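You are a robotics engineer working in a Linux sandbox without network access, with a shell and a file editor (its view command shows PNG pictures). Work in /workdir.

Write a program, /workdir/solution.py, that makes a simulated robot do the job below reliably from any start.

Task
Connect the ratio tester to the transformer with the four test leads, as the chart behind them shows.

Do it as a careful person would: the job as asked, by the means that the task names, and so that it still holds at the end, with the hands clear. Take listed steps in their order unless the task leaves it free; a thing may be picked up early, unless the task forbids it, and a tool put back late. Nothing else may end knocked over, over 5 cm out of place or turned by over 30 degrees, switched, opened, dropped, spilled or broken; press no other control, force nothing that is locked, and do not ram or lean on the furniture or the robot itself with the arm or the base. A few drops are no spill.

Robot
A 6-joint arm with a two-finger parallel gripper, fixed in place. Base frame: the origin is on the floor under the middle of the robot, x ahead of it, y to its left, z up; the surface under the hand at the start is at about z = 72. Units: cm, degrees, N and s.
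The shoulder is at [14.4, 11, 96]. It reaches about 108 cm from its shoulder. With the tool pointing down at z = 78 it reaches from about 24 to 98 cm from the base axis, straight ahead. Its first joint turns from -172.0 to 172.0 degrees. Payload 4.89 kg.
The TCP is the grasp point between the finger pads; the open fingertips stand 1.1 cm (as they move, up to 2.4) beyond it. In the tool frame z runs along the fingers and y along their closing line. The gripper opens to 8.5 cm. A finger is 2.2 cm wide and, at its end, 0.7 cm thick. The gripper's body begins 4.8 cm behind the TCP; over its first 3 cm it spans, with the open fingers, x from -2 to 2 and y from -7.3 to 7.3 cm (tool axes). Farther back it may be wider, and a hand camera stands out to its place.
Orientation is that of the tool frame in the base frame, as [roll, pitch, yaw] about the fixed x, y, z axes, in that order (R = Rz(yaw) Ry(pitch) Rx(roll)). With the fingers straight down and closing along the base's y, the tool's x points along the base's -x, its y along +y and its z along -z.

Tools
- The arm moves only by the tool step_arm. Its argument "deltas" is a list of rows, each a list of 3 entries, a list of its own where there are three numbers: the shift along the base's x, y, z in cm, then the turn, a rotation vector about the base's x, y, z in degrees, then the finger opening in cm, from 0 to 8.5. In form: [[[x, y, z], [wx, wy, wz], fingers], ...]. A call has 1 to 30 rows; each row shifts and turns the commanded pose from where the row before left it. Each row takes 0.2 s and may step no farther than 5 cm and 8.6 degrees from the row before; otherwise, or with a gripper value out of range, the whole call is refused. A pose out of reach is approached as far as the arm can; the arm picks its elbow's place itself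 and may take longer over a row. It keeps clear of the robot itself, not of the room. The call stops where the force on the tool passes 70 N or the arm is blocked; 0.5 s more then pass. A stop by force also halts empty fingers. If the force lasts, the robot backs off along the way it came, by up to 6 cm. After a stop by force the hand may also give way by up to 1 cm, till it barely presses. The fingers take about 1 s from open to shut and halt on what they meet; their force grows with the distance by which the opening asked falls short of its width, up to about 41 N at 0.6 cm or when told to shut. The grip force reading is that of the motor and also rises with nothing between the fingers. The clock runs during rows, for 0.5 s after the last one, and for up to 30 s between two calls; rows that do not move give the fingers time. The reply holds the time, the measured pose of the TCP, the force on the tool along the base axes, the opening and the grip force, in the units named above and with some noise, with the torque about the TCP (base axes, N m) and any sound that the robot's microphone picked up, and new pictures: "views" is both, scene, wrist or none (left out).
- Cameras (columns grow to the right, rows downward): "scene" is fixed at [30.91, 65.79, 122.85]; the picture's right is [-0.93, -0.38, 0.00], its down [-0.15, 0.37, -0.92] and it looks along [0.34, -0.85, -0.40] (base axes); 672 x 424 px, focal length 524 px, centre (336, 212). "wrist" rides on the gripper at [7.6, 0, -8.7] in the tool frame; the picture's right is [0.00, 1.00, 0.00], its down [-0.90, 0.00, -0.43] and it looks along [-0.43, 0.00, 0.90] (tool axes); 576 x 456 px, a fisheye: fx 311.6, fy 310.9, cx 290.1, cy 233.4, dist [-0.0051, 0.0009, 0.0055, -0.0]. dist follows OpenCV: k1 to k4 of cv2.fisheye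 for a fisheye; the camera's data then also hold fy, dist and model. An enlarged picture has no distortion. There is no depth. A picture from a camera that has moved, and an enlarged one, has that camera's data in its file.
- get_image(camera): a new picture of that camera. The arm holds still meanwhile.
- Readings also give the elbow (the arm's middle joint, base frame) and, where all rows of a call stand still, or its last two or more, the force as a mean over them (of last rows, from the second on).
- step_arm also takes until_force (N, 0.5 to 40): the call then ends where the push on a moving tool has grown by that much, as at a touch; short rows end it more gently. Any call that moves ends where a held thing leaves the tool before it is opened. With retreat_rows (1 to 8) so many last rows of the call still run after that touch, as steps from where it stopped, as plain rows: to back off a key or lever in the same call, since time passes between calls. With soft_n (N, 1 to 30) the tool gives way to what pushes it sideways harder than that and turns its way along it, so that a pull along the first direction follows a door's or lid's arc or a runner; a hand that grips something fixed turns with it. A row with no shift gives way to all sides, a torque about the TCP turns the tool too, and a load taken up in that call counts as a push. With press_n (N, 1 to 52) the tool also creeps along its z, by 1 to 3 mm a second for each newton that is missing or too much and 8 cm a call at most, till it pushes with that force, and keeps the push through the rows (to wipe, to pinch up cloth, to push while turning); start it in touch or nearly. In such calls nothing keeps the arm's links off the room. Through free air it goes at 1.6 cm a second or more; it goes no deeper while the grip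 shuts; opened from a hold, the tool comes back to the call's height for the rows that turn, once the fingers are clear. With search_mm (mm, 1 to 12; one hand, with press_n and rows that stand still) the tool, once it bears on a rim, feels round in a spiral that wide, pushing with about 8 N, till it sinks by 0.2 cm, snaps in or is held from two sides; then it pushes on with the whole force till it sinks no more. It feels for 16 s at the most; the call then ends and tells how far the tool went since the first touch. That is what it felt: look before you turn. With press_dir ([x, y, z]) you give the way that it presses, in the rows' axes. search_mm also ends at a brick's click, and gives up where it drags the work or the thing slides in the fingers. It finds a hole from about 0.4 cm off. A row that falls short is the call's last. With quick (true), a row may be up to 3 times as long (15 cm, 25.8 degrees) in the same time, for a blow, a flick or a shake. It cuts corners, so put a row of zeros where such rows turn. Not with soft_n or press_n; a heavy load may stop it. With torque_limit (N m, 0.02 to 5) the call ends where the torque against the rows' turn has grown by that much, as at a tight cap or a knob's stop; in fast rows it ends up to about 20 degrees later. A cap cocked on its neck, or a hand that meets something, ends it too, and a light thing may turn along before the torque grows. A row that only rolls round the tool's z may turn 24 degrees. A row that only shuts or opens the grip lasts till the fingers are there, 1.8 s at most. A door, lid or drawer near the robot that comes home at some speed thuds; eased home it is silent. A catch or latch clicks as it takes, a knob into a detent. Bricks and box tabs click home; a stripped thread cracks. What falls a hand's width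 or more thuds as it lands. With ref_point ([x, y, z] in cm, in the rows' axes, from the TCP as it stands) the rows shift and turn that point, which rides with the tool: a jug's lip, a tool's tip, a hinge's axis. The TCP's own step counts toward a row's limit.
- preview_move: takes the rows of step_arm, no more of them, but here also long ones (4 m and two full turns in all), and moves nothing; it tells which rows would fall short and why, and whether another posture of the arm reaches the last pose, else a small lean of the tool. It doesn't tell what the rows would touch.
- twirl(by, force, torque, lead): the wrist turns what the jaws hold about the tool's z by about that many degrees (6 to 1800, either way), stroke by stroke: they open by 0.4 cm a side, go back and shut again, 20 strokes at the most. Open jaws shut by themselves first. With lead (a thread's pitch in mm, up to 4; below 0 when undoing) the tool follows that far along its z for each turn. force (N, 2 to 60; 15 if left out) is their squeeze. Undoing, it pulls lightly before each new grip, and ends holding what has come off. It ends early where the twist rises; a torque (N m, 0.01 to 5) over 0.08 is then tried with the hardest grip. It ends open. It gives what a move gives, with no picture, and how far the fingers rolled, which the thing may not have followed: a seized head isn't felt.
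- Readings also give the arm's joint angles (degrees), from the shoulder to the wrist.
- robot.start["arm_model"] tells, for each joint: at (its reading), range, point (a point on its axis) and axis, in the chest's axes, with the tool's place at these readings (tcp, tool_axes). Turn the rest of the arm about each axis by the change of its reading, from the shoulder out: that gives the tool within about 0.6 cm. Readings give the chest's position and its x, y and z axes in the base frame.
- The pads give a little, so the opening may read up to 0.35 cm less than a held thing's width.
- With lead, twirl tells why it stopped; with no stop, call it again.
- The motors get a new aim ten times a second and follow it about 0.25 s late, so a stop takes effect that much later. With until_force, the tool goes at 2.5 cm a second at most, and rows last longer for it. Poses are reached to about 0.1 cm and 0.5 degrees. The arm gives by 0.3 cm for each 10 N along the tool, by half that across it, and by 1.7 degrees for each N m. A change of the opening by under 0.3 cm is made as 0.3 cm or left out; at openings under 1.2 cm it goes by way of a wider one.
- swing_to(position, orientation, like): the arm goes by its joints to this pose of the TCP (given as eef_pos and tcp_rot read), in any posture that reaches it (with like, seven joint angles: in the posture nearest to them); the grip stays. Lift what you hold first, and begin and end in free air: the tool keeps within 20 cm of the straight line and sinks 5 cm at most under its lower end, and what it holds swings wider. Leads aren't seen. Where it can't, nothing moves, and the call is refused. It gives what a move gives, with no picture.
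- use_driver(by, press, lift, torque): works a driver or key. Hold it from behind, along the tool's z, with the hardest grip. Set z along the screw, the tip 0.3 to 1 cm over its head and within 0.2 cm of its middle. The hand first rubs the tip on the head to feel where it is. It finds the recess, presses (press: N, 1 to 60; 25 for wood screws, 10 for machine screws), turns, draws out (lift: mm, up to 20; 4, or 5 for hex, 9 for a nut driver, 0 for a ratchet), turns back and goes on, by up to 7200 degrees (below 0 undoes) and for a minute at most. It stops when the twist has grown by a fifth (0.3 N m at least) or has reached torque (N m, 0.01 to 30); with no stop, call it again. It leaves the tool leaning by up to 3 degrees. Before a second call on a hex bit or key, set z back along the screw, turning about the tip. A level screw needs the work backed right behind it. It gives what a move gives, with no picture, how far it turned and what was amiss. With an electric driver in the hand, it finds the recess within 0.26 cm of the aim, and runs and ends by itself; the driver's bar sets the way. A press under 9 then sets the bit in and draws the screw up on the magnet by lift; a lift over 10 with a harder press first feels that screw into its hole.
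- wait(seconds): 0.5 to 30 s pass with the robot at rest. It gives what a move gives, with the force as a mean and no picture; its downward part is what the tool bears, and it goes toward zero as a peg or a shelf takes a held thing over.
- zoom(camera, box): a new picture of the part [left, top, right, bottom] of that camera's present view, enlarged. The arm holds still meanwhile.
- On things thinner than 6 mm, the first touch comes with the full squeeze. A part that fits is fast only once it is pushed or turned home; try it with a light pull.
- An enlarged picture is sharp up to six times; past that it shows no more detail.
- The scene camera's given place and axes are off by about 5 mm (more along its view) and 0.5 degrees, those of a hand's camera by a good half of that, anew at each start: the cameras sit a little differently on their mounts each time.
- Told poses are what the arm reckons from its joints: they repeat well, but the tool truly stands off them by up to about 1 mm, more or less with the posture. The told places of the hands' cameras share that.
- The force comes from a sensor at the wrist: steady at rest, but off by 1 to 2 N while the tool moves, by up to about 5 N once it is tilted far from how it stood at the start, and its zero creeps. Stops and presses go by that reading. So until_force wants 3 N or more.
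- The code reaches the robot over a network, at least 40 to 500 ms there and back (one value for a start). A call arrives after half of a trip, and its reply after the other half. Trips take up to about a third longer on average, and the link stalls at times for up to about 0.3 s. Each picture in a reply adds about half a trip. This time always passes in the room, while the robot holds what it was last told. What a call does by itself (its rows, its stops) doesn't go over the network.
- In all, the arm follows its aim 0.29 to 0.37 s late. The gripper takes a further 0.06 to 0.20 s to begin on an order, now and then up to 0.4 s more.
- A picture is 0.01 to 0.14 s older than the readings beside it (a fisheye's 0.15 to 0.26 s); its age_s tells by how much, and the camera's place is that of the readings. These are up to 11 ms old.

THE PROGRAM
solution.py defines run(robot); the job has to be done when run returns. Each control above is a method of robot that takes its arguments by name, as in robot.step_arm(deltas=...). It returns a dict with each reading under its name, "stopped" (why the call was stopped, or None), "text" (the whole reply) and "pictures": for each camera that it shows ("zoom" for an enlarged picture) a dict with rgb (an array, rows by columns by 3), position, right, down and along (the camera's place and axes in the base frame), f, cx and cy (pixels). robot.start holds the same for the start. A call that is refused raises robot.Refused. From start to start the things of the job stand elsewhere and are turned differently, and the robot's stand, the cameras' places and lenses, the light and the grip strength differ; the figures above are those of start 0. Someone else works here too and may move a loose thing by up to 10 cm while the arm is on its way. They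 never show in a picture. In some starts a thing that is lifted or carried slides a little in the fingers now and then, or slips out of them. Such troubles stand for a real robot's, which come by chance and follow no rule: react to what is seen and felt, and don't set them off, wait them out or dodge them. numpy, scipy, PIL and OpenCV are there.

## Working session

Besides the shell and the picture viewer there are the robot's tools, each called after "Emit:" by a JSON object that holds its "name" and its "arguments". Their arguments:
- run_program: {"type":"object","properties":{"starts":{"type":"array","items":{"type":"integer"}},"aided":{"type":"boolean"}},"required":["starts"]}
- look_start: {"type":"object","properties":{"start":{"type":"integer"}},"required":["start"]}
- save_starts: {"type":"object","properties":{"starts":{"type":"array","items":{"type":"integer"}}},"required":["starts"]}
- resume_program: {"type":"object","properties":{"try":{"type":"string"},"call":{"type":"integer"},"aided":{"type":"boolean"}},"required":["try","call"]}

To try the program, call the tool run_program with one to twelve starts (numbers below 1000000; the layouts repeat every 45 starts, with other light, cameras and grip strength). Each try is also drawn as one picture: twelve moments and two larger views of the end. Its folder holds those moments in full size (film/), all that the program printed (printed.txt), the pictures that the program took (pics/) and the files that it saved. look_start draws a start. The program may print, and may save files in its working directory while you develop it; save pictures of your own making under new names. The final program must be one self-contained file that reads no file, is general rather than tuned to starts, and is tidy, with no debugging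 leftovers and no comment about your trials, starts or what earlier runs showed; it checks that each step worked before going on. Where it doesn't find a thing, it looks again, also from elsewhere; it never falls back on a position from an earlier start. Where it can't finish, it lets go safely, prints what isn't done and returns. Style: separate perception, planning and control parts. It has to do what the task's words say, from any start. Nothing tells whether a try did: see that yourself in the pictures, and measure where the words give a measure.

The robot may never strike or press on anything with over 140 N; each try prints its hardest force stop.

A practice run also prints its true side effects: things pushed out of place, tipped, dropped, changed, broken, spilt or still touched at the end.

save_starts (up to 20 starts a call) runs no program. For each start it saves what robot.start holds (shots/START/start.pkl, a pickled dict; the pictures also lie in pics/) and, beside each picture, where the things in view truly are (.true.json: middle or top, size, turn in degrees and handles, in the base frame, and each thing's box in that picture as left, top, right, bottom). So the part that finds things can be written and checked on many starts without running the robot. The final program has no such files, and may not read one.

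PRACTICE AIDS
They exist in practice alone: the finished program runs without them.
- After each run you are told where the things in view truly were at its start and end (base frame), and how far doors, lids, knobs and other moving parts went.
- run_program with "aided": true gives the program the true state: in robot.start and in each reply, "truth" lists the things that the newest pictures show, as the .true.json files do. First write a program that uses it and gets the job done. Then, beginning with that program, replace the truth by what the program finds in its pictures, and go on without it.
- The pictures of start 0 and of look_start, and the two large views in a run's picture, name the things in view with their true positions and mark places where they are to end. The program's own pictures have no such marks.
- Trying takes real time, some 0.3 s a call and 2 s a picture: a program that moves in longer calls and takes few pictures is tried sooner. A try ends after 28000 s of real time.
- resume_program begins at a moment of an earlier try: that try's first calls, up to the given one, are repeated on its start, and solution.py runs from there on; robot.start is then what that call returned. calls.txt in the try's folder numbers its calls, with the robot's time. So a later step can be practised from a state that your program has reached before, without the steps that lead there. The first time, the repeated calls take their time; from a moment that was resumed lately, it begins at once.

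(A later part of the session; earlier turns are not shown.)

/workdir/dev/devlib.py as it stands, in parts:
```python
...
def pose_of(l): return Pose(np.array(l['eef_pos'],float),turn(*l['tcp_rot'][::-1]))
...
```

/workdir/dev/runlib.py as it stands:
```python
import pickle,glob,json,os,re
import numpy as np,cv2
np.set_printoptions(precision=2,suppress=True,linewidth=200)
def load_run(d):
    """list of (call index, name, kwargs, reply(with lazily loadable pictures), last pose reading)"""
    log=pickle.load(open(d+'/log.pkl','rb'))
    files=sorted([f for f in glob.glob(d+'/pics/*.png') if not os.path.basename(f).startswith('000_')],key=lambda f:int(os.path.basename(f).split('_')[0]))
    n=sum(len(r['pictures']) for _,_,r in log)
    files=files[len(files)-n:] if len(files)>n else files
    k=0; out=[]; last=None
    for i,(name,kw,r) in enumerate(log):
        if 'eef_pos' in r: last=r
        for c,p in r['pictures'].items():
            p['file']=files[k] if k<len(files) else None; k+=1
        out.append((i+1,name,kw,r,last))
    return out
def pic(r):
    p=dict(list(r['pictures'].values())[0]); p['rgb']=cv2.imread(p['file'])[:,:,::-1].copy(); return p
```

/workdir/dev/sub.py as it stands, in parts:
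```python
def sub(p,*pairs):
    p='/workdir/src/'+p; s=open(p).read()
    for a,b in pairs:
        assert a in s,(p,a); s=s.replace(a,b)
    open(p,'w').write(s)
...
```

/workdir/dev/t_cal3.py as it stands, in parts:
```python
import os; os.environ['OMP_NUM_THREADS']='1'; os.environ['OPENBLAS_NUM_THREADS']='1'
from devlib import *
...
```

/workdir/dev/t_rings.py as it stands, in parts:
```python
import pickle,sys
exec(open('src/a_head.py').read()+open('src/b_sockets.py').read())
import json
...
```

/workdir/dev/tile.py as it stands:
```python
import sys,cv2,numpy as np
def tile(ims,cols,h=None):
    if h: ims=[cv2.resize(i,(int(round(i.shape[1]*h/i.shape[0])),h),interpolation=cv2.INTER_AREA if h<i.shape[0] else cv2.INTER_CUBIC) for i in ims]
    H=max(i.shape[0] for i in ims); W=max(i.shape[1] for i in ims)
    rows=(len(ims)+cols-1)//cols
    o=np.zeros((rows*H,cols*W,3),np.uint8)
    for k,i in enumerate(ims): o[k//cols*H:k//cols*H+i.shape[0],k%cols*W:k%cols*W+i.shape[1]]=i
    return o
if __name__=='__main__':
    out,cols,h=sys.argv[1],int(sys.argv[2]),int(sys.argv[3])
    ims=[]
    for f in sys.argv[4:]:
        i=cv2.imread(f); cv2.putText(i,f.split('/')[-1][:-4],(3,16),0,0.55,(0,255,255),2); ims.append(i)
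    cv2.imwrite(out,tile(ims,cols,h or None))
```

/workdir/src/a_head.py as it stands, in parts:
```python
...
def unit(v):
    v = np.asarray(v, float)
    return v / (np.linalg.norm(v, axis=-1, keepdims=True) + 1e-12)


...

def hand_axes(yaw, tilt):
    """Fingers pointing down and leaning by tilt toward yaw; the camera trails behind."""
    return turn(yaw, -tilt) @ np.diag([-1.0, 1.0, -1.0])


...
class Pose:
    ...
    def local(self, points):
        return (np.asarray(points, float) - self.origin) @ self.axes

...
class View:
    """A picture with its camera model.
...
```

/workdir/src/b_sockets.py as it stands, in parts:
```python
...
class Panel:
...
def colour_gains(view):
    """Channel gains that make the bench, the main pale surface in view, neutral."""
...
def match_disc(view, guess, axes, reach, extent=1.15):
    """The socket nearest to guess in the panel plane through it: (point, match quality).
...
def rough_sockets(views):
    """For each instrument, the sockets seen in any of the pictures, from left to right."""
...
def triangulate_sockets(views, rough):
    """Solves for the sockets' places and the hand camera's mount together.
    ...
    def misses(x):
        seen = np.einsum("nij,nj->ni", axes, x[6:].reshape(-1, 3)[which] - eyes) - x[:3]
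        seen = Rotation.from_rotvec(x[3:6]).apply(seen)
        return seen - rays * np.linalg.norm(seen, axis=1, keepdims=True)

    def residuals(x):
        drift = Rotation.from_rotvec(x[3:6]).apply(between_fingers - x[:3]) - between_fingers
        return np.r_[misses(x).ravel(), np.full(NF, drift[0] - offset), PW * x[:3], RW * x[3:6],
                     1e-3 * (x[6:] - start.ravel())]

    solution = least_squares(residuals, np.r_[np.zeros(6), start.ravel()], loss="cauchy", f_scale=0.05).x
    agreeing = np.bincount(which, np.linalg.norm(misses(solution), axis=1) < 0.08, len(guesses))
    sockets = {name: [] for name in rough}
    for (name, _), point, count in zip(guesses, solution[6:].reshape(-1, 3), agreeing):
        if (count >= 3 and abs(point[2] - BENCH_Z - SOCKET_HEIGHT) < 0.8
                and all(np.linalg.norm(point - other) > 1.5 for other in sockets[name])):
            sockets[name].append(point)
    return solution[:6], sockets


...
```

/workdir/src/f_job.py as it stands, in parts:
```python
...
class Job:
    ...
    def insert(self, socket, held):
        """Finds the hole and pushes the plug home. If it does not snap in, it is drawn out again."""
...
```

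```bash
cd /workdir && cat src/c_plugs.py src/d_plan.py
```

```text
# ======================================================================
# Perception: plugs and cables
# ======================================================================

def _bevelled_box(half, bevel):
    ways = unit([way for way in itertools.product((0, 1), repeat=3) if any(way)])
    corner = np.asarray(half) - bevel + bevel * ways
    return np.vstack([corner * signs for signs in itertools.product((-1, 1), repeat=3)])


def _cone(*rings):
    angles = np.linspace(0, 2 * np.pi, 8, endpoint=False)
    return np.vstack([np.c_[np.full(8, x), r * np.cos(angles), r * np.sin(angles)] for x, r in rings])


# The convex parts of a plug, as points in its frame.
PLUG_PARTS = {
    "body": _bevelled_box((PLUG_HALF_LENGTH, PLUG_HALF_WIDTH, PLUG_HALF_WIDTH), 0.245),
    "sleeve": _cone((-PLUG_HALF_LENGTH, 0.41), (SLEEVE_END, 0.305)),
    "cable": _cone((SLEEVE_END, CABLE_RADIUS), (SLEEVE_END - 1.5, 0.25)),
}


def contrast(rgb, colour):
    """A grey picture in which leads of this colour are bright."""
    if colour == "black":
        return -80 * np.log(rgb.max(-1) + 20)
    return rgb @ np.float32({"red": (1, -1, 0), "yellow": (0, 1, -1), "blue": (-1, 0, 1)}[colour])


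def plug_outline(view, plug):
    """Points of the plug's frame that lie on its outline, and the outline's normals in the picture."""
    scale = view.scale(plug.origin)
    corners = {name: np.float32(view.project(plug.place(points))) for name, points in PLUG_PARTS.items()}
    hulls = {name: cv2.convexHull(pixels, returnPoints=False).ravel() for name, pixels in corners.items()}
    points, normals = [], []
    for name in ("body", "sleeve"):
        loop = np.r_[hulls[name], hulls[name][0]]
        lengths = np.r_[0, np.cumsum(np.linalg.norm(np.diff(corners[name][loop], axis=0), axis=1))]
        for length in np.arange(0, lengths[-1], 0.04 * scale):
            edge = np.searchsorted(lengths, length, "right") - 1
            share = (length - lengths[edge]) / (lengths[edge + 1] - lengths[edge])
            blend, ends = np.array([1 - share, share]), loop[edge:edge + 2]
            pixel = tuple((blend @ corners[name][ends]).tolist())
            if all(cv2.pointPolygonTest(corners[other][hulls[other]], pixel, True) < -0.03 * scale
                   for other in hulls if other != name):
                along = unit(corners[name][ends[1]] - corners[name][ends[0]])
                points.append(blend @ PLUG_PARTS[name][ends])
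                normals.append((along[1], -along[0]))
    return np.array(points), np.array(normals)


def visible_outline(view, plug):
    """The part of the outline that is in the picture and does not border on a finger."""
    points, normals = plug_outline(view, plug)
    outside = view.project(plug.place(points)) + 0.15 * view.scale(plug.origin) * normals
    usable = view.shows(outside)
    gripped = view.opening < 2 * PLUG_HALF_WIDTH + 0.3
    middle = view.hand.local(plug.origin)[1] if gripped else 0.0
    for side in (-1, 1):
        across = middle + side * (view.opening / 2 + np.array([0.0, 1.0]))
        finger = view.hand.place(list(itertools.product((-1.2, 1.2), across, (-3.0, 2.5))))
        hull = cv2.convexHull(np.float32(view.project(finger)))
        usable &= [cv2.pointPolygonTest(hull, tuple(pixel), False) < 0 for pixel in outside.tolist()]
    return points[usable], normals[usable]


def plug_colours(view, plug):
    """The colour that each of some spots on the plug's top has; None where it is no lead's."""
    spots = list(itertools.product(np.linspace(-1.3, 1.0, 8), (-0.3, 0.0, 0.3), (0.5,)))
    tints, value = hues(sample(view.rgb, view.project(plug.place([spots])))[0])
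    dark = value < 0.68 * (np.percentile(view.rgb.max(-1), 90) + 15)
    return [next((colour for colour in tints if tints[colour][spot] > 0.25), "black" if dark[spot] else None)
            for spot in range(len(spots))]


def moved(pose, change):
    """The pose after a shift and a turn (yaw, pitch, roll) in its own frame."""
    return pose @ Pose(np.asarray(change[:3], float), turn(*change[3:]))


def fit_plug(view, colour, guess, slack, first_reach=0.3):
    """Fits the plug's outline to the edges in a picture: (pose, share of the outline that was found).

    slack is how far the pose may differ from guess: along its x, y, z and in yaw, pitch, roll,
    or else a matrix whose rows are six such changes. Edges are sought up to first_reach away.
    """
    scale, slack = view.scale(guess.origin), np.diag(slack) if np.ndim(slack) == 1 else slack
    image = cv2.GaussianBlur(contrast(view.rgb, colour), (0, 0), max(0.7, 0.012 * scale))
    steps = np.linspace(-1, 1, 41)
    change, found = np.zeros(6), 0.0
    for reach in (first_reach, 0.15, 0.08, 0.05):
        plug = moved(guess, change @ slack)
        points, normals = visible_outline(view, plug)
        if len(points) < 20:
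            return guess, 0.0
        pixels, offsets = view.project(plug.place(points)), steps * max(reach * scale, 2.0)
        drops = -np.gradient(sample(image, pixels[:, None] + offsets[:, None] * normals[:, None]), offsets, axis=1)
        best = (drops * (1 - 0.5 * steps ** 2)).argmax(1)
        drops = drops[np.arange(len(best)), best]
        weights = np.clip(drops / max(0.5 * np.percentile(drops, 75), 2.0), 0, 1)
        edges = pixels + offsets[best, None] * normals

        def misses(x):
            return ((view.project(moved(guess, x @ slack).place(points)) - edges) * normals).sum(1) / scale

        def residuals(x):
            miss, tolerance = misses(x), 0.25 * reach
            return np.r_[weights * np.sign(miss) * np.sqrt(np.log1p((miss / tolerance) ** 2)) * tolerance / 0.03, x]

        change = least_squares(residuals, change, max_nfev=12).x
        found = np.mean((np.abs(misses(change)) < 0.03 + 0.7 / scale) & (weights > 0.5))
    plug = moved(guess, change @ slack)
    colours = plug_colours(view, plug)
    return plug, float(found) if colours.count(colour) > 0.35 * len(colours) else 0.0


def fit_held_plug(view, colour, held):
    """The plug's pose in the hand, or None; held is where it was last known to sit.

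    A picture tells the distance poorly, so that is kept unless the plug is seen to have slid,
    and of fits that are alike the one with the least slide is taken.
    """
    guess = view.hand @ held

    def slide(pose):
        return np.linalg.norm(guess.local(pose.origin)[[0, 2]])

    x, _, z = unit(guess.local(view.eye))
    slack = np.diag([0.0, 0.3, 0.0, 0.5, 1.0, 0.5])
    slack[0, :3], slack[2, :3] = 0.01 * np.array([x, 0, z]), 0.3 * np.array([z, 0, -x])
    plug, found = max((fit_plug(view, colour, guess, slack, reach) for reach in (0.3, 0.15)), key=lambda fit: fit[1])
    dbg('    firm fit', found, guess.local(plug.origin), slide(plug) > 0.25)  # dev
    if slide(plug) > 0.25 or found < 0.8:
        starts = (moved(guess, (x, 0, z, 0, pitch, 0))
                  for x, z, pitch in itertools.product((0, -0.6, 0.6), (0, -0.5, 0.5), (0, -20, 20)))
        loose = max((fit_plug(view, colour, start, (0.5, 0.3, 0.5, 0.5, 10, 0.5)) for start in starts),
                    key=lambda fit: fit[1] - 0.2 * slide(fit[0]))
        if slide(plug) > 0.25 or loose[1] > found + 0.12:
            plug, found = loose
    dbg('    held fit', found, (view.hand.inverse() @ plug).origin, float(np.degrees(np.arcsin((view.hand.inverse() @ plug).axes[2, 0]))), 'err', terr(colour, plug))  # dev
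    return view.hand.inverse() @ plug if found > 0.6 else None


def plug_gap(view, colour, socket):
    """How far the plug in a socket stands off its seat, or None if no such plug is seen there."""
    seat = PIN_LENGTH - PIN_TIP
    plug, found = max((fit_plug(view, colour, moved(socket, (seat - gap, 0, 0)), (0.5, 0.2, 0.05, 2, 2, 3))
                       for gap in (0.0, 0.5, 1.0)), key=lambda fit: fit[1])
    dbg('    gap fit', colour, found, seat - socket.local(plug.origin)[0])  # dev
    return seat - socket.local(plug.origin)[0] if found > 0.5 else None


class BenchMap:
    """A picture redrawn from straight above, as the strength (0 to 1) of each lead's colour."""
    STEP = 0.1

    def __init__(self, view, frame, half_size, obstacles):
        self.frame, self.corner = frame, -np.asarray(half_size, float)
        xs, ys = (np.arange(-half, half, self.STEP) for half in half_size)
        points = frame.place(np.stack(np.meshgrid(xs, ys, [0.0], indexing="ij"), -1)[:, :, 0])
        pixels = view.project(points)
        inner = view.opening / 2 - 0.5
        hand = [Box(view.hand, (-2.3, inner, -9.0), (2.3, 8.0, 2.6)),
                Box(view.hand, (-2.3, -8.0, -9.0), (2.3, -inner, 2.6)),
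                Box(view.hand, (-4.5, -8.0, -9.0), (2.5, 8.0, -4.0))]
        visible = view.shows(pixels)
        for box in hand + list(obstacles):
            visible &= ~box.hides(points, view.eye)

        tints, value = hues(sample(view.rgb, pixels))
        broad, slim = (cv2.getStructuringElement(cv2.MORPH_ELLIPSE, (size, size)) for size in (29, 13))
        strengths = {colour: (cv2.morphologyEx(np.maximum(tint, 0), cv2.MORPH_TOPHAT, broad) - 0.17) / 0.22
                     for colour, tint in tints.items()}
        grey = np.clip((0.25 - np.max(list(tints.values()), axis=0)) / 0.1, 0, 1)
        brightness = value / cv2.morphologyEx(value, cv2.MORPH_CLOSE, broad)
        strengths["black"] = grey * (0.72 - brightness) / 0.17
        self.leads = {colour: np.float32(np.clip(strength, 0, 1) * visible) for colour, strength in strengths.items()}

        # A black cable differs from a shadow in being both very dark and narrow.
        narrow = value / cv2.morphologyEx(value, cv2.MORPH_CLOSE, slim)
        cable = np.clip(np.minimum(0.58 - brightness, 0.78 - narrow) / 0.15, 0, 1)
        self.cables = dict(self.leads, black=np.float32(self.leads["black"] * cable))

    def cable(self, colour, points):
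        """How strongly a cable of this colour shows at the points."""
        cells = ((self.frame.local(points)[..., :2] - self.corner) / self.STEP)[..., ::-1]
        return sample(self.cables[colour], cells.reshape(1, -1, 2)).reshape(np.shape(points)[:-1])


def _plug_pattern(heading):
    """Weights that sum to 1 over a map of a plug with this heading, with nothing of its colour round it."""
    line = np.arange(-35, 36) * BenchMap.STEP
    x, y, _ = np.moveaxis(np.stack(np.meshgrid(line, line, [0.0], indexing="ij"), -1)[:, :, 0] @ turn(heading), -1, 0)
    y = np.abs(y)
    body = (np.abs(x) < PLUG_HALF_LENGTH) & (y < PLUG_HALF_WIDTH)
    tail = (x < -PLUG_HALF_LENGTH) & (x > -3.3) & (y < 0.25)
    beside = (y < 1.6) & (y > np.where(x < -1.9, 0.65, 1.05)) & (x > -3.0) & (x < 1.9)
    ahead = (y < 1.0) & (x > 1.9) & (x < 3.0)
    return np.float32(0.75 * body / body.sum() + 0.25 * tail / tail.sum()
                      - 0.6 * beside / beside.sum() - 0.5 * ahead / ahead.sum())


PLUG_PATTERNS = {heading: _plug_pattern(heading) for heading in range(-180, 180, 10)}


@dataclass(eq=False)
class Plug:
    """A plug lying on the bench; score tells how clearly it was seen."""
    colour: str
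    pose: Pose
    score: float


def find_plugs(view, bench, colour):
    """What may be plugs of this colour on a map of the view, the clearest first."""
    strength = np.pad(bench.leads[colour], 50)
    blobs = cv2.GaussianBlur(strength, (0, 0), 5.0)
    plugs = []
    for row, column in np.argwhere((blobs == cv2.dilate(blobs, np.ones((15, 15)))) & (blobs > 0.4))[:60]:
        patch = strength[row - 47:row + 48, column - 47:column + 48]
        matches = np.array([cv2.matchTemplate(patch, pattern, cv2.TM_CCORR) for pattern in PLUG_PATTERNS.values()])
        index, down, right = np.unravel_index(matches.argmax(), matches.shape)
        if matches.max() < 0.35:
            continue
        spot = bench.corner + (np.array([row + down, column + right]) - 62) * bench.STEP
        guess = bench.frame @ Pose(np.r_[spot, 0.0], turn(list(PLUG_PATTERNS)[index]))
        pose, found = fit_plug(view, colour, guess, (0.5, 0.4, 0.03, 12, 1, 1))
        plugs.append(Plug(colour, pose, (matches.max() + found) / 2))
    return distinct(plugs)


def distinct(plugs):
    """The plugs, the clearest first, without second sightings of the same one."""
    kept = []
    for plug in sorted(plugs, key=lambda p: -p.score):
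        if all(other.colour != plug.colour or np.linalg.norm(other.pose.origin - plug.pose.origin) > 1.4
               for other in kept):
            kept.append(plug)
    return kept


def trace_cable(bench, plug):
    """Frames along a plug's cable, every half cm from its sleeve on, with x toward the plug."""
    here, frames = moved(plug.pose, (SLEEVE_END, 0, 0)), []
    bends = np.arange(-30, 31, 5)
    ahead = np.outer(np.linspace(0.3, 1.8, 6), (-1, 0, 0))
    lost = 0
    while len(frames) < 40 and lost < 4:
        turned = [moved(here, (0, 0, 0, bend, 0, 0)) for bend in bends]
        strength = np.array([bench.cable(plug.colour, frame.place(ahead)).mean() for frame in turned])
        best = np.argmax(strength - 0.1 * (bends / 30) ** 2)
        here = moved(turned[best], (-0.5, 0, 0))
        across = np.outer(np.linspace(-0.4, 0.4, 9), (0, 1, 0))
        profile = bench.cable(plug.colour, here.place(across))
        here = moved(here, profile @ across / (profile.sum() + 0.5))
        lost = lost + 1 if profile.sum() < 1.5 else 0
        frames.append(None if lost else here)
    return frames


def stray_cables(bench, colour, frame, own_half_width):
    """Points, in a frame on a lead, where cables show; the lead itself, along that frame's x, is left out."""
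    line = np.arange(-7.0, 7.0, bench.STEP)
    spots = np.stack(np.meshgrid(line, line, [0.0], indexing="ij"), -1).reshape(-1, 3)
    x, y = spots[:, 0], np.abs(spots[:, 1])
    own = (y < own_half_width) & (x < PLUG_HALF_LENGTH + 0.4)
    pin = (y < 0.4) & (x > PLUG_HALF_LENGTH) & (x < PIN_TIP + 0.3)
    hidden = {other: own & (other == colour) | pin & (other == "black") for other in COLOURS}
    return spots[np.any([(bench.cable(other, frame.place(spots)) > 0.6) & ~hidden[other] for other in COLOURS], axis=0)]


def area_within(spots, along, across):
    """The area in cm2 of those of a map's points that lie in a rectangle."""
    inside = (spots[:, :2] > (along[0], across[0])) & (spots[:, :2] < (along[1], across[1]))
    return inside.all(1).sum() * BenchMap.STEP ** 2


# ======================================================================
# Planning
# ======================================================================

GRASP_TILT = 20.0            # leans the hand's body away from the panel that the plug goes into
GRASP_OPENING = 2.1
DEEPEST_PULL = 21.0          # a cable pulled farther from the panels could slide over the bench's edge
SHELTER = 5.5                # this near a panel, a loose plug is clear of the cables that leave it


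def _loft(*sections):
    """Points on a solid with rectangular sections (z, least x, most x, half width in y)."""
    sections, points = np.array(sections), []
    for z in np.r_[sections[:, 0], np.arange(sections[0, 0], sections[-1, 0], 0.7)]:
        least, most, half = (np.interp(z, sections[:, 0], column) for column in sections.T[1:])
        for share in np.linspace(0, 1, 12):
            x, y = least + share * (most - least), half * (2 * share - 1)
            points += [(x, -half, z), (x, half, z), (least, y, z), (most, y, z)]
    return points


# The nearly shut hand in the tool frame: fingers with their links, palm, connector and camera.
HAND_SURFACE = np.vstack([
    _loft((-9.5, -2.0, 2.0, 6.5), (-5.5, -2.0, 2.0, 7.0), (-1.5, -1.5, 1.5, 3.3),
          (FINGER_REACH, -FINGER_HALF_WIDTH, FINGER_HALF_WIDTH, 1.9)),
    [turn(angle) @ (4.0, 0.0, z) for angle in range(0, 360, 15) for z in np.arange(-18.3, -9.0)],
    _loft((-12.2, -5.7, -3.0, 2.2), (-8.2, -5.7, -3.0, 2.2)),
    _loft((-12.5, 4.0, 10.0, 2.2), (-8.0, 6.5, 10.0, 2.2)),
])


def clearance(hand, boxes):
    points = hand.place(HAND_SURFACE)
    return min(box.distance(points).min() for box in boxes)


class Site:
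    """The instruments on their bench, what the chart asks for, and which sockets have their plug."""

    def __init__(self, panels):
        self.instruments = [panel.box for panel in panels]
        self.sockets = {label: socket for panel in panels for label, socket in panel.sockets.items()}
        places = np.array([socket.origin for socket in self.sockets.values()])
        self.front = places[:, 0].min()
        self.left, self.right = places[:, 1].max(), places[:, 1].min()
        self.bench = places[:, 2].mean() - SOCKET_HEIGHT
        self.plug_z = self.bench + PLUG_HALF_WIDTH
        self.clear_z = self.bench + max(size[2] for size in INSTRUMENT_SIZE.values()) + FINGER_REACH + 2.0
        self.chart = {}
        self.plugged = set()

    @property
    def obstacles(self):
        length = PIN_TIP - PIN_LENGTH - SLEEVE_END
        return self.instruments + [Box(self.sockets[label], (-length, -0.8, -0.8), (0.0, 0.8, 0.8))
                                   for label in self.plugged]

    def open_sockets(self, colour):
        return [label for label in self.chart[colour] if label not in self.plugged]

    def on_bench(self, point):
        return self.front - 32 < point[0] < self.front + 22 and self.right - 28 < point[1] < self.left + 38


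def viewpoint(target, yaw, elevation, distance):
    """The hand's pose at which its camera looks straight at a point."""
    axes = hand_axes(yaw, 90 - CAMERA_LEAN - elevation)
    return Pose(target - distance * turn(yaw, elevation)[:, 0] - axes @ CAMERA_IN_HAND, axes)


def overhead(x, y, z, yaw=0.0, tilt=0.0):
    """The hand's pose at height z that has its camera over a spot."""
    axes = hand_axes(yaw, tilt)
    return Pose(np.r_[np.array([x, y]) - (axes @ CAMERA_IN_HAND)[:2], z], axes)


def chart_stations(site):
    """A frame about where the chart stands behind the instruments, and hand poses from which to read it."""
    board = Pose(np.array([site.front + 33, (site.left + site.right) / 2, site.bench + 27]), turn(0, 15))
    target = board.place((-5, 0, 6))
    return board, [viewpoint(target, *station) for station in ((0, 8, 45), (-12, 14, 48), (12, 14, 48))]


def search_stations(site):
    """Hand poses from which to look for loose plugs: the usual ones, and further ones."""
    middle, z = (site.left + site.right) / 2, site.clear_z + 9
    usual = [(-16, middle + 3), (-12, site.left + 10), (-16, site.right + 4)]
    further = [(-16, site.left - 8), (-5, site.left + 20), (-10, site.right - 14),
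               (-22, site.left + 4), (-22, middle - 8), (-7, middle + 4)]
    return [[overhead(site.front + x, y, z) for x, y in spots] for spots in (usual, further)]


def cover_risk(site, start, end, plug):
    """The chance that a loose plug ends up under a cable whose end goes from y = start to a socket at y = end."""
    x, y, _ = plug.pose.origin
    if abs(y - end) < 3.0:
        return 1.0
    if min(start, end) - 1.5 < y < max(start, end) + 1.5:
        return 0.3 if x > site.front - SHELTER - 1.5 else 1.0
    return 0.0


def next_connection(site, plugs, postponed):
    """The plug and socket to do next, in an order that lays few cables over plugs still loose."""

    def cost(plug, label, others):
        start, end = plug.pose.origin[1], site.sockets[label].origin[1]
        total = 0.01 * abs(end - start) + sum(cover_risk(site, start, end, other) for other in others)
        for mate in (other.pose.origin[1] for other in others if other.colour == plug.colour):
            total += 0.05 * max(abs(mate - end) - 22, 0) + 1.5 * (min(start, end) < mate < max(start, end))
        return total

    def options(loose, taken):
        for plug in (plug for plug in plugs if plug in loose):
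            for label in site.open_sockets(plug.colour):
                if label not in taken:
                    rest = loose - {plug}
                    yield cost(plug, label, rest) + least_cost(rest, taken | {label}), plug, label

    @functools.lru_cache(maxsize=None)
    def least_cost(loose, taken):
        return min((option[0] for option in options(loose, taken)), default=0.0)

    return min(options(frozenset(plugs), frozenset()), key=lambda o: o[0] + 10 * (o[1] in postponed))[1:]


def plugs_in_the_way(site, plugs, plug, label):
    start, end = plug.pose.origin[1], site.sockets[label].origin[1]
    return [other for other in plugs if other is not plug and cover_risk(site, start, end, other) >= 1.0]


def parking_spot(site, colour, start, others):
    """A plug pose near a panel and near y = start, between the lanes that the cables will take."""
    lanes = [site.sockets[label].origin[1] for other, labels in site.chart.items() for label in labels
             if other != colour or label in site.plugged]

    def cost(y):
        spot = np.array([site.front - SHELTER, y, site.plug_z])
        total = 0.1 * abs(y - start) + sum(2 * max(4.2 - abs(y - lane), 0) for lane in lanes)
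        for other in others:
            total += 2 * max(4.5 - np.linalg.norm((other.pose.origin - spot) * (0.4, 1, 0)), 0)
            total += 2 * (min(start, y) < other.pose.origin[1] < max(start, y))
        return total

    y = min(np.arange(site.right - 10, site.left + 10, 0.25), key=cost)
    return Pose(np.array([site.front - SHELTER, y, site.plug_z]), np.eye(3))


def grasp_at(site, spot, tilt, gap):
    """The hand's pose with the middle of its fingertips over a frame, and their lowest edge gap over the bench."""
    axes = hand_axes(spot.yaw, tilt)
    height = site.bench + gap - (axes @ (FINGER_HALF_WIDTH, 0, FINGER_REACH))[2]
    return Pose(np.r_[(spot.origin - FINGER_REACH * axes[:, 2])[:2], height], axes)


def body_grasp(site, plug):
    return grasp_at(site, moved(plug, (-0.15, 0, 0)), GRASP_TILT, 0.15)


def within_reach(site, plug):
    return abs(plug.yaw) < 120 and clearance(body_grasp(site, plug), site.obstacles) > 0.4


def is_covered(strays):
    """Whether a stray cable runs so close over a plug's body that it could get between the fingers."""
    return area_within(strays, (-PLUG_HALF_LENGTH, PLUG_HALF_LENGTH), (-1.0, 1.0)) > 0.1


def is_hooked(strays):
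    """Whether a stray cable could stay on a plug's pin when that is lifted."""
    return area_within(strays, (0.0, PIN_TIP), (-1.0, 1.0)) > 0.1


def skimming_path(site, plug, strays):
    """Two hand poses just higher than a plug's top: one on a free spot near it, and one right over it."""
    end = body_grasp(site, plug).shifted(2 * PLUG_HALF_WIDTH * UP)
    choices = [(np.inf, end)]
    for ahead, aside in itertools.product((3.0, 1.5, 0.0), (0.0, -2.5, 2.5)):
        start = end.shifted(turn(plug.yaw) @ (ahead, aside, 0.0))
        if clearance(start, site.obstacles) > 0.4:
            caught = area_within(strays, (ahead - 1.5, ahead + 1.3), (aside - 1.3, aside + 1.3))
            choices.append((caught - 0.03 * ahead + 0.02 * abs(aside), start))
    return min(choices, key=lambda choice: choice[0])[1], end


def cable_grasp(site, bench, plug):
    """Where to take a plug's cable and where to pull it so that the plug trails out into the open, or None."""
    goal = min(plug.pose.origin[0] - 4.0, site.front - SHELTER + 1.0)
    choices = []
    for index, frame in enumerate(trace_cable(bench, plug)):
        if frame is None or index < 4:
            continue
        length = 0.5 * index - SLEEVE_END
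        pull = np.array([max(goal - length, site.front - DEEPEST_PULL), plug.pose.origin[1], 0.0]) - frame.origin
        pull[2] = 1.5
        strays = stray_cables(bench, plug.colour, frame, 0.6)
        crowding = 5 * area_within(strays, (-1.6, 1.6), (-1.6, 1.6)) + area_within(strays, (-3.5, 1.6), (-2.2, 2.2))
        for skew, tilt in itertools.product((0, -20, 20), (3, 15)):
            hand = grasp_at(site, Pose(frame.origin, turn(wrap(2 * frame.yaw) / 2 + skew)), tilt, 0.0)
            end = hand.shifted(pull)
            if pull[0] < -3 and min(clearance(hand, site.obstacles), clearance(end, site.obstacles)) > 0.8:
                choices.append((crowding + 0.03 * index + 0.01 * abs(skew) + 0.03 * tilt, hand, end))
    return min(choices, key=lambda choice: choice[0])[1:] if choices else None


def pin_at(socket, held, depth):
    """The hand's pose that has the held plug's pin this deep in a socket."""
    return moved(socket, (depth - PIN_TIP, 0, 0)) @ held.inverse()


def can_insert(site, socket, held):
    """Whether the plug sits firmly enough in the hand, and so that the hand stays clear of the panel."""
    tilt = np.degrees(np.arcsin(held.axes[2, 0]))
    return (6 < tilt < 34 and held.origin[2] < FINGER_REACH + 0.4 and abs(held.origin[0]) < 1.2
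            and clearance(pin_at(socket, held, PIN_LENGTH), site.instruments) > 0.15)


def carry_path(site, start, end):
    """Hand poses from start to end: up, back from the instruments, across, and down."""
    z = site.bench + SOCKET_HEIGHT + 5.5
    back = site.front - 7.0 - 3.0 * abs(start.axes[0, 1])
    x = min(start.origin[0], back)
    return [Pose(np.r_[start.origin[:2], z], start.axes), Pose(np.array([x, start.origin[1], z]), start.axes),
            Pose(np.array([min(end.origin[0], back), end.origin[1], z]), end.axes),
            Pose(np.r_[end.origin[:2], z - 1.0], end.axes), end]
```

```bash
cd /workdir && cat src/b_text.py; cat dev/devlib.py; cat dev/sub.py; nproc
```

```text
# ======================================================================
# Perception: the chart
# ======================================================================

def word_shape(ink):
    """A word's ink stretched to a standard size, as a unit vector, and the word's length over its height."""
    left, top, width, height = cv2.boundingRect(np.uint8(ink))
    shape = cv2.resize(np.float32(ink[top:top + height, left:left + width]), (48, 20), interpolation=cv2.INTER_AREA)
    shape = cv2.GaussianBlur(shape, (0, 0), 1.2)
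    return unit((shape - shape.mean()).ravel()), width / height


def likeness(ink, word):
    """How much some ink looks like a word printed with or without serifs, up to 1."""
    shape, length = word_shape(ink)
    prints = [word_shape(cv2.putText(np.zeros((120, 80 * len(word)), np.uint8), word, (10, 90), font, 3, 1, 10))
              for font in (cv2.FONT_HERSHEY_SIMPLEX, cv2.FONT_HERSHEY_COMPLEX)]
    return max(shape @ other - 0.5 * abs(np.log(length / other_length)) for other, other_length in prints)


def read_label(cell, labels):
    """The label that is printed in a grey picture of a table's cell, or None if that is not plain."""
    cell = cell / cv2.morphologyEx(cell, cv2.MORPH_CLOSE, np.ones((31, 31)))
    ink = cell < (np.percentile(cell, 2) + np.percentile(cell, 70)) / 2
    _, parts, boxes, _ = cv2.connectedComponentsWithStats(np.uint8(ink))
    left, top, width, height = boxes[:, :4].T
    inside = (left > 0) & (top > 0) & (left + width < cell.shape[1]) & (top + height < cell.shape[0])
    ink &= (inside & (height > 0.17 * cell.shape[0]))[parts]
    columns = np.flatnonzero(ink.any(0))
    if len(columns) < 2:
        return None
    space = columns[np.diff(columns).argmax() + 1]
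    scores = {}
    for label in labels:
        words = label.split() if " " in label else label
        scores[label] = np.mean([likeness(part, word) for part, word in zip(np.hsplit(ink, [space]), words)])
    second, best = sorted(labels, key=scores.get)[-2:]
    dbg('   label', best, scores[best], scores[best] - scores[second])  # dev
    return best if scores[best] > 0.3 and scores[best] > scores[second] + 0.04 else None


def chart_bars(mask):
    """The long level bars in a mask, each as its middle and the way from its left end to its right."""
    for contour in cv2.findContours(np.uint8(mask), cv2.RETR_LIST, cv2.CHAIN_APPROX_NONE)[0]:
        middle, sides, _ = cv2.minAreaRect(contour)
        way = cv2.fitLine(contour, cv2.DIST_L2, 0, 0.01, 0.01)[:2, 0]
        if (max(sides) > 80 and 8 * min(sides) < max(sides) < 40 * min(sides) and abs(way[0]) > 0.9
                and cv2.contourArea(contour) > 0.55 * np.prod(sides)):
            yield np.array(middle), way * np.sign(way[0]) * max(sides)


def read_chart(view, board):
    """For each lead's colour, its tester and transformer terminal; None unless all of them are legible.

    board is a frame about where the chart stands, with x pointing into it. Each of the chart's rows
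    has a bar in the lead's colour between the names of the two terminals.
    """
    across, up = np.meshgrid(np.arange(36, -36, -0.06), np.arange(26, -26, -0.06))
    rgb = sample(view.rgb, view.project(board.place(np.stack([0 * up, across, up], -1))))
    tints, value = hues(rgb)
    masks = {colour: tint > 0.2 for colour, tint in tints.items()}
    masks["black"] = (value < 0.55 * cv2.dilate(value, np.ones((41, 41)))) & ~np.any(list(masks.values()), axis=0)
    chart = {}
    for colour in COLOURS:
        for middle, way in chart_bars(masks[colour]):
            labels = []
            for name, reach in (("tester", (-1.18, -0.55)), ("transformer", (0.55, 1.84))):
                along, down = np.meshgrid(np.arange(*reach, 0.004), np.arange(-0.28, 0.1, 0.004))
                pixels = middle + along[..., None] * way + down[..., None] * (-way[1], way[0])
                labels.append(read_label(sample(value, pixels), TERMINALS[name]))
            if all(labels):
                chart[colour] = tuple(labels)
    dbg('  chart', chart)  # dev
    return chart if len(set(itertools.chain(*chart.values()))) == 2 * len(COLOURS) else None
import sys; sys.path.insert(0,'/workdir/dev')
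from runlib import *
from tile import tile
import glob
for f in sorted(glob.glob('/workdir/src/[a-y]_*.py')): exec(open(f).read())
def dbg(*a): print(*a)
def terr(*a): return ''
def pose_of(l): return Pose(np.array(l['eef_pos'],float),turn(*l['tcp_rot'][::-1]))
def truth_plugs(truth):
    out=[]
    for t in truth or []:
        if t['name'].endswith(' plug'):
            ax=turn(t['yaw']+90,t['tilt']-90)
            out.append((t['name'].split()[0],Pose(np.array(t['centre'])+[0,0,.0]-0.2*ax[:,0],ax)))
    return out
def calibrate(run,upto=27):
    W=[(i,r,l) for i,n,k,r,l in run if n=='get_image' and i<=upto]
    g=colour_gains(View(pic(W[0][1])))
    m=np.zeros(6)
    for _ in range(2):
        views=[View(pic(r),m,g) for i,r,l in W[1:]]
        c,S=triangulate_sockets(views,rough_sockets(views)); m=m+c
    return m,g,{n:make_panel(n,S[n]) for n in S}
def calibrated(d):
    run=load_run(d); f=d+'/cal.pkl'
    if os.path.exists(f):
        m,g,S=pickle.load(open(f,'rb')); return run,m,g,{n:make_panel(n,S[n]) for n in S}
    m,g,P=calibrate(run,int(re.match(r'\[(\d+)',open(d+'/notes.txt').read()).group(1))); pickle.dump((m,g,{n:[s.origin for s in p.sockets.values()] for n,p in P.items()}),open(f,'wb')); return run,m,g,P
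def bgr(v): return np.clip(v.rgb,0,255).astype(np.uint8)[:,:,::-1].copy()
def draw_outline(im,v,plug,col=(0,255,0)):
    P,N=plug_outline(v,plug)
    for p,n in zip(v.project(plug.place(P)),N):
        cv2.circle(im,tuple(np.int32(p*16).tolist()),20,col,-1,cv2.LINE_AA,4)
    return im
def sub(p,*pairs):
    p='/workdir/src/'+p; s=open(p).read()
    for a,b in pairs:
        assert a in s,(p,a); s=s.replace(a,b)
    open(p,'w').write(s)
def between(p,a,b,new):
    p='/workdir/src/'+p; s=open(p).read(); i=s.index(a); j=s.index(b,i)
    open(p,'w').write(s[:i]+new+s[j:])
2
```

```bash
cd /workdir && python - <<'E'
import sys; sys.path.insert(0,'dev')
from sub import *
sub('b_sockets.py',
("""        return np.r_[misses(x).ravel(), np.full(NF, drift[0] - offset), PW * x[:3], RW * x[3:6],
                     1e-3 * (x[6:] - start.ravel())]

    solution = least_squares(residuals, np.r_[np.zeros(6), start.ravel()], loss="cauchy", f_scale=0.05).x
    agreeing = np.bincount(which, np.linalg.norm(misses(solution), axis=1) < 0.08, len(guesses))
""","""        return np.r_[softened(misses(x).ravel(), 0.05), NF * (drift[0] - offset), PW * x[:3], RW * x[3:6],
                     1e-3 * (x[6:] - start.ravel())]

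    solution = least_squares(residuals, np.r_[np.zeros(6), start.ravel()]).x
    agreeing = np.bincount(which, np.linalg.norm(misses(solution), axis=1) < 0.15, len(guesses))
"""))
sub('a_head.py',
("""def hand_axes(yaw, tilt):""","""def softened(misses, tolerance):
    \"\"\"Residuals for a least-squares fit in which misses far over the tolerance count for little.\"\"\"
    return np.sign(misses) * np.sqrt(np.log1p((misses / tolerance) ** 2)) * tolerance


def hand_axes(yaw, tilt):"""))
sub('c_plugs.py',
("""            miss, tolerance = misses(x), 0.25 * reach
            return np.r_[weights * np.sign(miss) * np.sqrt(np.log1p((miss / tolerance) ** 2)) * tolerance / 0.03, x]
""","""            return np.r_[weights * softened(misses(x), 0.25 * reach) / 0.03, x]
"""))
E
time python dev/t_cal3.py '[(0,0.02,1),(1,0.05,2),(2.5,0.05,2),(2.5,0.2,6)]'
```

```text
55 2
(0, 0.02, 1) fails 0 mean [-0.02 -0.   -0.02  0.02] std [0.04 0.09 0.05 0.1 ] max [0.17 0.43 0.14 0.53]
(1, 0.05, 2) fails 0 mean [-0.02 -0.01 -0.02  0.01] std [0.04 0.06 0.05 0.04] max [0.17 0.2  0.14 0.12]
(2.5, 0.05, 2) fails 1 mean [-0.02 -0.02 -0.02  0.  ] std [0.04 0.05 0.04 0.01] max [0.16 0.18 0.14 0.02]
(2.5, 0.2, 6) fails 1 mean [-0.02 -0.02 -0.02  0.  ] std [0.04 0.05 0.04 0.01] max [0.16 0.18 0.14 0.02]
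finger offset - held y: mean -0.004 std 0.015 max 0.040 [0.93 0.01]
real	3m43.792s
user	7m15.447s
sys	0m6.800s
```

```bash
cd /workdir && cat > dev/t_cal4.py <<'E'
import os; os.environ['OMP_NUM_THREADS']='1'; os.environ['OPENBLAS_NUM_THREADS']='1'
from devlib import *
import devlib
np.set_printoptions(precision=2,suppress=True,linewidth=200)
src=open('/workdir/src/b_sockets.py').read().replace("    sockets = {name: [] for name in rough}\n    for (name","    print('   agree',agreeing,'seen',np.bincount(which),'miss pct',np.percentile(np.linalg.norm(misses(solution),axis=1),[25,50,75,90]).round(3),'off',offset,'m',solution[:3],np.degrees(solution[3:6]),'z',solution[6:].reshape(-1,3)[:,2])\n    sockets = {name: [] for name in rough}\n    for (name")
exec(src,devlib.__dict__)
OFF=[0,-5,-10,-15,-28,-32.3,-36.6,-42.4,-46.7,-51.0]
def load(d):
    run=load_run(d); t=open(d+'/notes.txt').read(); n0=int(re.match(r'\[(\d+)',t).group(1))
    W=[(pic(r),pose_of(run[j-1][4])) for j,(i,n,k,r,l) in enumerate(run) if n=='get_image' and i<=n0]
    return W
for d in sys.argv[2:]:
    d=glob.glob('runs/'+d)[0]; print(d)
    W=load(d); g=colour_gains(View(W[0][0])); W=W[1:]
    V=lambda m:[View(p,m,g,h) for p,h in W]
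    for NF,PW,RW in eval(sys.argv[1]):
        print((NF,PW,RW))
        devlib.NF,devlib.PW,devlib.RW=NF,PW,RW
        m=np.zeros(6)
        for _ in range(3):
            c,S=devlib.triangulate_sockets(V(m),rough_sockets(V(m))); m=m+c
        S=np.array(sorted(S['tester']+S['transformer'],key=lambda p:-p[1])); print(len(S),m[:3],np.degrees(m[3:]))
        if len(S)==10:
            T=np.c_[np.full(10,round((S[0,0]-3.5)/5)*5+3.5),round((S[0,1]-1)/5)*5+1+np.array(OFF),np.full(10,77.5)]
            print((S-T).T)
E
python dev/t_cal4.py '[(0,0.02,1),(1,0.05,2),(2.5,0.05,2)]' '023*start37'
```

```text
runs/023_start37
(0, 0.02, 1)
   agree [4. 4. 4. 6. 3. 0. 0. 1. 4. 0. 4. 3. 3.] seen [4 4 4 6 3 0 0 1 4 0 4 4 4] miss pct [0.02 0.03 0.05 0.09] off 0.01 m [ 0.77  0.45 -0.18] [0.08 1.13 0.3 ] z [77.63 77.61 77.6  77.59 77.67 77.5  77.5  78.31 77.67 77.5  77.62 77.58 77.53]
   agree [4. 4. 4. 6. 6. 0. 5. 4. 4. 4. 3.] seen [4 4 4 6 6 0 5 4 4 4 4] miss pct [0.03 0.03 0.05 0.08] off 0.58 m [-0.08 -0.05  0.09] [ 0.07 -0.14 -0.01] z [77.61 77.59 77.58 77.55 77.67 77.5  77.69 77.65 77.59 77.55 77.5 ]
   agree [4. 4. 4. 6. 6. 0. 5. 4. 4. 4. 3.] seen [4 4 4 6 6 0 5 4 4 4 4] miss pct [0.02 0.03 0.05 0.09] off 0.53 m [ 0. -0.  0.] [0. 0. 0.] z [77.61 77.59 77.58 77.55 77.67 77.5  77.69 77.65 77.59 77.55 77.5 ]
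10 [ 0.69  0.4  -0.09] [0.15 0.99 0.29]
[[-0.02  0.02  0.05  0.09  0.02 -0.01  0.05  0.1   0.14  0.19]
 [ 0.45  0.48  0.48  0.43  0.4   0.4   0.45  0.45  0.41  0.32]
 [ 0.11  0.09  0.08  0.05  0.17  0.19  0.15  0.09  0.05  0.  ]]
(1, 0.05, 2)
   agree [2. 3. 4. 6. 2. 0. 0. 1. 3. 0. 4. 4. 4.] seen [4 4 4 6 3 0 0 1 4 0 4 4 4] miss pct [0.03 0.08 0.11 0.17] off 0.01 m [ 0.07 -0.1   0.08] [1.23 0.17 0.27] z [77.56 77.55 77.54 77.57 77.08 77.5  77.5  78.26 77.64 77.5  77.59 77.53 77.51]
   agree [3. 0. 4. 3. 5. 6. 0. 5. 3. 4. 4. 4.] seen [4 0 4 4 6 6 0 5 4 4 4 4] miss pct [0.04 0.07 0.14 0.15] off 0.06 m [ 0.11  0.39 -0.21] [-0.78  0.28 -0.  ] z [77.6  77.5  77.6  77.6  77.68 77.65 77.5  77.66 77.69 77.67 77.66 77.64]
   agree [4. 4. 3. 4. 5. 0. 5. 4. 3. 3. 2.] seen [4 4 4 6 6 0 5 4 4 4 4] miss pct [0.04 0.08 0.12 0.16] off 0.12 m [-0.01  0.32 -0.03] [-0.64 -0.09 -0.01] z [77.65 77.65 77.64 77.74 77.7  77.5  77.7  77.74 77.72 77.71 77.69]
9 [ 0.17  0.6  -0.16] [-0.19  0.36  0.26]
(2.5, 0.05, 2)
   agree [2. 3. 4. 6. 2. 0. 0. 1. 3. 0. 4. 4. 4.] seen [4 4 4 6 3 0 0 1 4 0 4 4 4] miss pct [0.03 0.08 0.12 0.18] off 0.01 m [ 0.   -0.16  0.1 ] [1.35 0.08 0.28] z [77.55 77.54 77.54 77.56 77.01 77.5  77.5  78.26 77.64 77.5  77.59 77.53 77.51]
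   agree [2. 0. 2. 3. 6. 4. 0. 4. 3. 3. 4. 4.] seen [4 0 4 4 6 6 0 5 4 4 4 4] miss pct [0.04 0.09 0.14 0.21] off 0.02 m [ 0.05  0.04 -0.22] [-0.11  0.3  -0.01] z [77.52 77.5  77.52 77.53 77.62 77.57 77.5  77.57 77.61 77.6  77.58 77.54]
   agree [2. 0. 2. 3. 5. 4. 0. 4. 3. 3. 4. 4.] seen [4 0 4 4 6 6 0 5 4 4 4 4] miss pct [0.04 0.09 0.14 0.2 ] off 0.01 m [ 0.01  0.03 -0.  ] [-0.08  0.01 -0.  ] z [77.53 77.5  77.53 77.53 77.62 77.57 77.5  77.58 77.62 77.61 77.59 77.55]
8 [ 0.06 -0.09 -0.12] [1.16 0.39 0.27]
```

```bash
cd /workdir && cat > dev/t_cal5.py <<'E'
from devlib import *
import devlib
np.set_printoptions(precision=2,suppress=True,linewidth=200)
OFF=[0,-5,-10,-15,-28,-32.3,-36.6,-42.4,-46.7,-51.0]
for d in sys.argv[1:]:
    d=glob.glob('runs/'+d)[0]; print(d)
    run=load_run(d); t=open(d+'/notes.txt').read(); n0=int(re.match(r'\[(\d+)',t).group(1))
    idx=[j for j,(i,n,k,r,l) in enumerate(run) if n=='get_image' and i<=n0]
    W=[(pic(run[j][3]),pose_of(run[j-1][4])) for j in idx]
    g=colour_gains(View(W[0][0]))
    V=[View(p,np.zeros(6),g,h) for p,h in W]
    R=rough_sockets(V[1:]); S=np.array(sorted(R['tester'],key=lambda p:-p[1]))
    T=np.c_[np.full(10,round((S[0,0]-3.5)/5)*5+3.5),round((S[0,1]-1)/5)*5+1+np.array(OFF),np.full(10,77.5)]
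    print(T[0])
    for j,v in zip(idx,V):
        l=run[j-1][4]
        print(run[j][0],'age',v.picture.get('age_s'),'cam in hand',v.hand.local(v.eye),'joints',l.get('joint angles') or l.get('joint_angles'),'F',l['contact_force'], run[j-2][4].get('stopped'))
        out=[]
        for p in T:
            if np.linalg.norm(p-v.eye)<40:
                q,ql=match_disc(v,p,np.eye(3),0.9)
                if ql>.7:
                    e=(unit(q-v.eye)-unit(p-v.eye))@v.axes.T*np.linalg.norm(p-v.eye); out.append(e[:2])
        print('    ',np.array(out).T.round(2).tolist())
E
python dev/t_cal5.py '023*start37' '023*start27'
```

```text
runs/023_start37
[63.5  1.  77.5]
3 age 0.16 cam in hand [ 7.7  -0.04 -8.74] joints [-57.4, -18.6, 0.0, 120.3, 114.0, 71.6, -55.7] F [1.0, -0.3, 0.8] None
     []
6 age 0.172 cam in hand [ 7.72 -0.   -8.7 ] joints [-10.1, 14.2, 0.0, 138.3, 182.6, 103.0, 21.5] F [0.5, 0.1, 0.9] None
     [[0.09, 0.13, 0.16, 0.18, 0.26], [-0.52, -0.55, -0.59, -0.61, -0.75]]
9 age 0.156 cam in hand [ 7.73  0.   -8.72] joints [-21.6, 10.9, 0.0, 113.3, 126.6, 89.1, -21.5] F [0.4, -0.1, -0.2] None
     [[0.27, 0.26], [-0.39, -0.41]]
12 age 0.159 cam in hand [ 7.7  -0.04 -8.72] joints [-43.6, 10.6, 0.0, 132.7, 150.6, 58.6, -76.6] F [1.7, -0.8, 1.0] None
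     [[0.12, 0.11, 0.11, 0.11], [-0.19, -0.2, -0.21, -0.21]]
15 age 0.153 cam in hand [ 7.68 -0.01 -8.74] joints [-37.8, 19.8, 0.0, 152.9, 209.0, 65.2, -29.7] F [1.2, -1.0, 1.1] None
     [[0.16, 0.16, 0.18, 0.2, 0.26, 0.26], [-0.35, -0.36, -0.38, -0.39, -0.42, -0.44]]
18 age 0.18 cam in hand [ 7.72 -0.02 -8.69] joints [-49.6, 21.3, 0.0, 127.2, 180.0, 82.2, -12.4] F [0.4, 0.8, 0.4] None
     [[0.08, 0.1, 0.13, 0.17, 0.2, 0.22], [-0.4, -0.43, -0.46, -0.5, -0.52, -0.56]]
21 age 0.18 cam in hand [ 7.73  0.01 -8.73] joints [-48.2, 25.2, 0.0, 92.9, 119.9, 87.9, -48.1] F [0.8, -0.3, -0.2] None
     [[0.25, 0.24, 0.24, 0.25, 0.27, 0.28], [-0.32, -0.33, -0.34, -0.35, -0.36, -0.37]]
24 age 0.183 cam in hand [ 7.74  0.   -8.73] joints [-64.5, 30.6, 0.0, 97.4, 122.1, 58.1, -101.0] F [1.5, -1.2, 0.7] None
     [[0.13, 0.1, 0.08, 0.08, 0.08, 0.09], [-0.17, -0.2, -0.21, -0.23, -0.23, -0.23]]
27 age 0.167 cam in hand [ 7.73 -0.02 -8.72] joints [-67.8, 25.6, 0.0, 125.9, 170.2, 51.0, -61.7] F [1.7, -0.9, 0.9] None
     [[0.19, 0.17, 0.13, 0.11, 0.1, 0.11, 0.12, 0.13], [-0.17, -0.2, -0.25, -0.26, -0.28, -0.3, -0.31, -0.32]]
runs/023_start27
[68.5  6.  77.5]
3 age 0.185 cam in hand [ 7.7   0.   -8.71] joints [-57.5, -18.6, 0.0, 120.4, 114.2, 71.5, -55.5] F [-0.1, -1.0, -0.6] None
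     []
6 age 0.202 cam in hand [ 7.72 -0.   -8.7 ] joints [-2.5, 19.8, 0.0, 128.6, 176.9, 106.7, 28.2] F [0.8, -0.9, 0.0] None
     [[0.14, 0.13, 0.11, 0.09, 0.07], [-0.15, -0.16, -0.18, -0.19, -0.22]]
9 age 0.183 cam in hand [ 7.7  -0.01 -8.7 ] joints [-14.8, 17.2, 0.0, 104.6, 123.9, 89.3, -14.8] F [0.2, 0.3, -0.2] None
     [[0.15, 0.14, 0.12, 0.1, 0.08, 0.08, 0.07], [-0.13, -0.15, -0.18, -0.2, -0.24, -0.25, -0.27]]
12 age 0.198 cam in hand [ 7.72  0.01 -8.73] joints [-34.2, 15.7, 0.0, 128.3, 157.3, 59.9, -65.4] F [-0.7, -0.4, -0.3] None
     [[0.14, 0.13, 0.12, 0.11], [-0.16, -0.19, -0.21, -0.24]]
15 age 0.203 cam in hand [ 7.68 -0.   -8.75] joints [-24.6, 23.6, 0.0, 144.4, 207.8, 73.1, -18.6] F [-0.7, -1.5, -0.8] None
     [[0.14, 0.12, 0.11, 0.08, 0.05, 0.05], [-0.12, -0.14, -0.17, -0.19, -0.25, -0.27]]
18 age 0.184 cam in hand [ 7.71 -0.01 -8.74] joints [-41.0, 23.5, 0.0, 123.7, 179.9, 86.9, -5.2] F [0.4, -0.2, -0.3] None
     [[0.14, 0.14, 0.13, 0.11, 0.1, 0.07], [-0.13, -0.14, -0.15, -0.17, -0.19, -0.19]]
21 age 0.189 cam in hand [ 7.68  0.   -8.72] joints [-42.0, 27.6, 0.0, 89.3, 119.0, 88.3, -41.8] F [-0.1, 0.2, -0.5] None
     [[0.16, 0.15, 0.13, 0.12, 0.11, 0.09, 0.07], [-0.03, -0.11, -0.12, -0.15, -0.17, -0.19, -0.2]]
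24 age 0.193 cam in hand [ 7.73 -0.03 -8.72] joints [-58.3, 30.9, 0.0, 98.0, 127.0, 57.8, -93.6] F [-1.4, -0.2, -0.9] None
     [[0.15, 0.14, 0.13, 0.12, 0.1, 0.09], [-0.13, -0.15, -0.17, -0.21, -0.23, -0.26]]
27 age 0.208 cam in hand [ 7.74  0.03 -8.72] joints [-59.5, 27.5, 0.0, 125.3, 177.7, 54.1, -51.4] F [-0.3, -0.9, -0.4] None
     [[0.16, 0.16, 0.14, 0.13, 0.11, 0.09, 0.07], [-0.05, -0.13, -0.15, -0.18, -0.2, -0.23, -0.25]]
```

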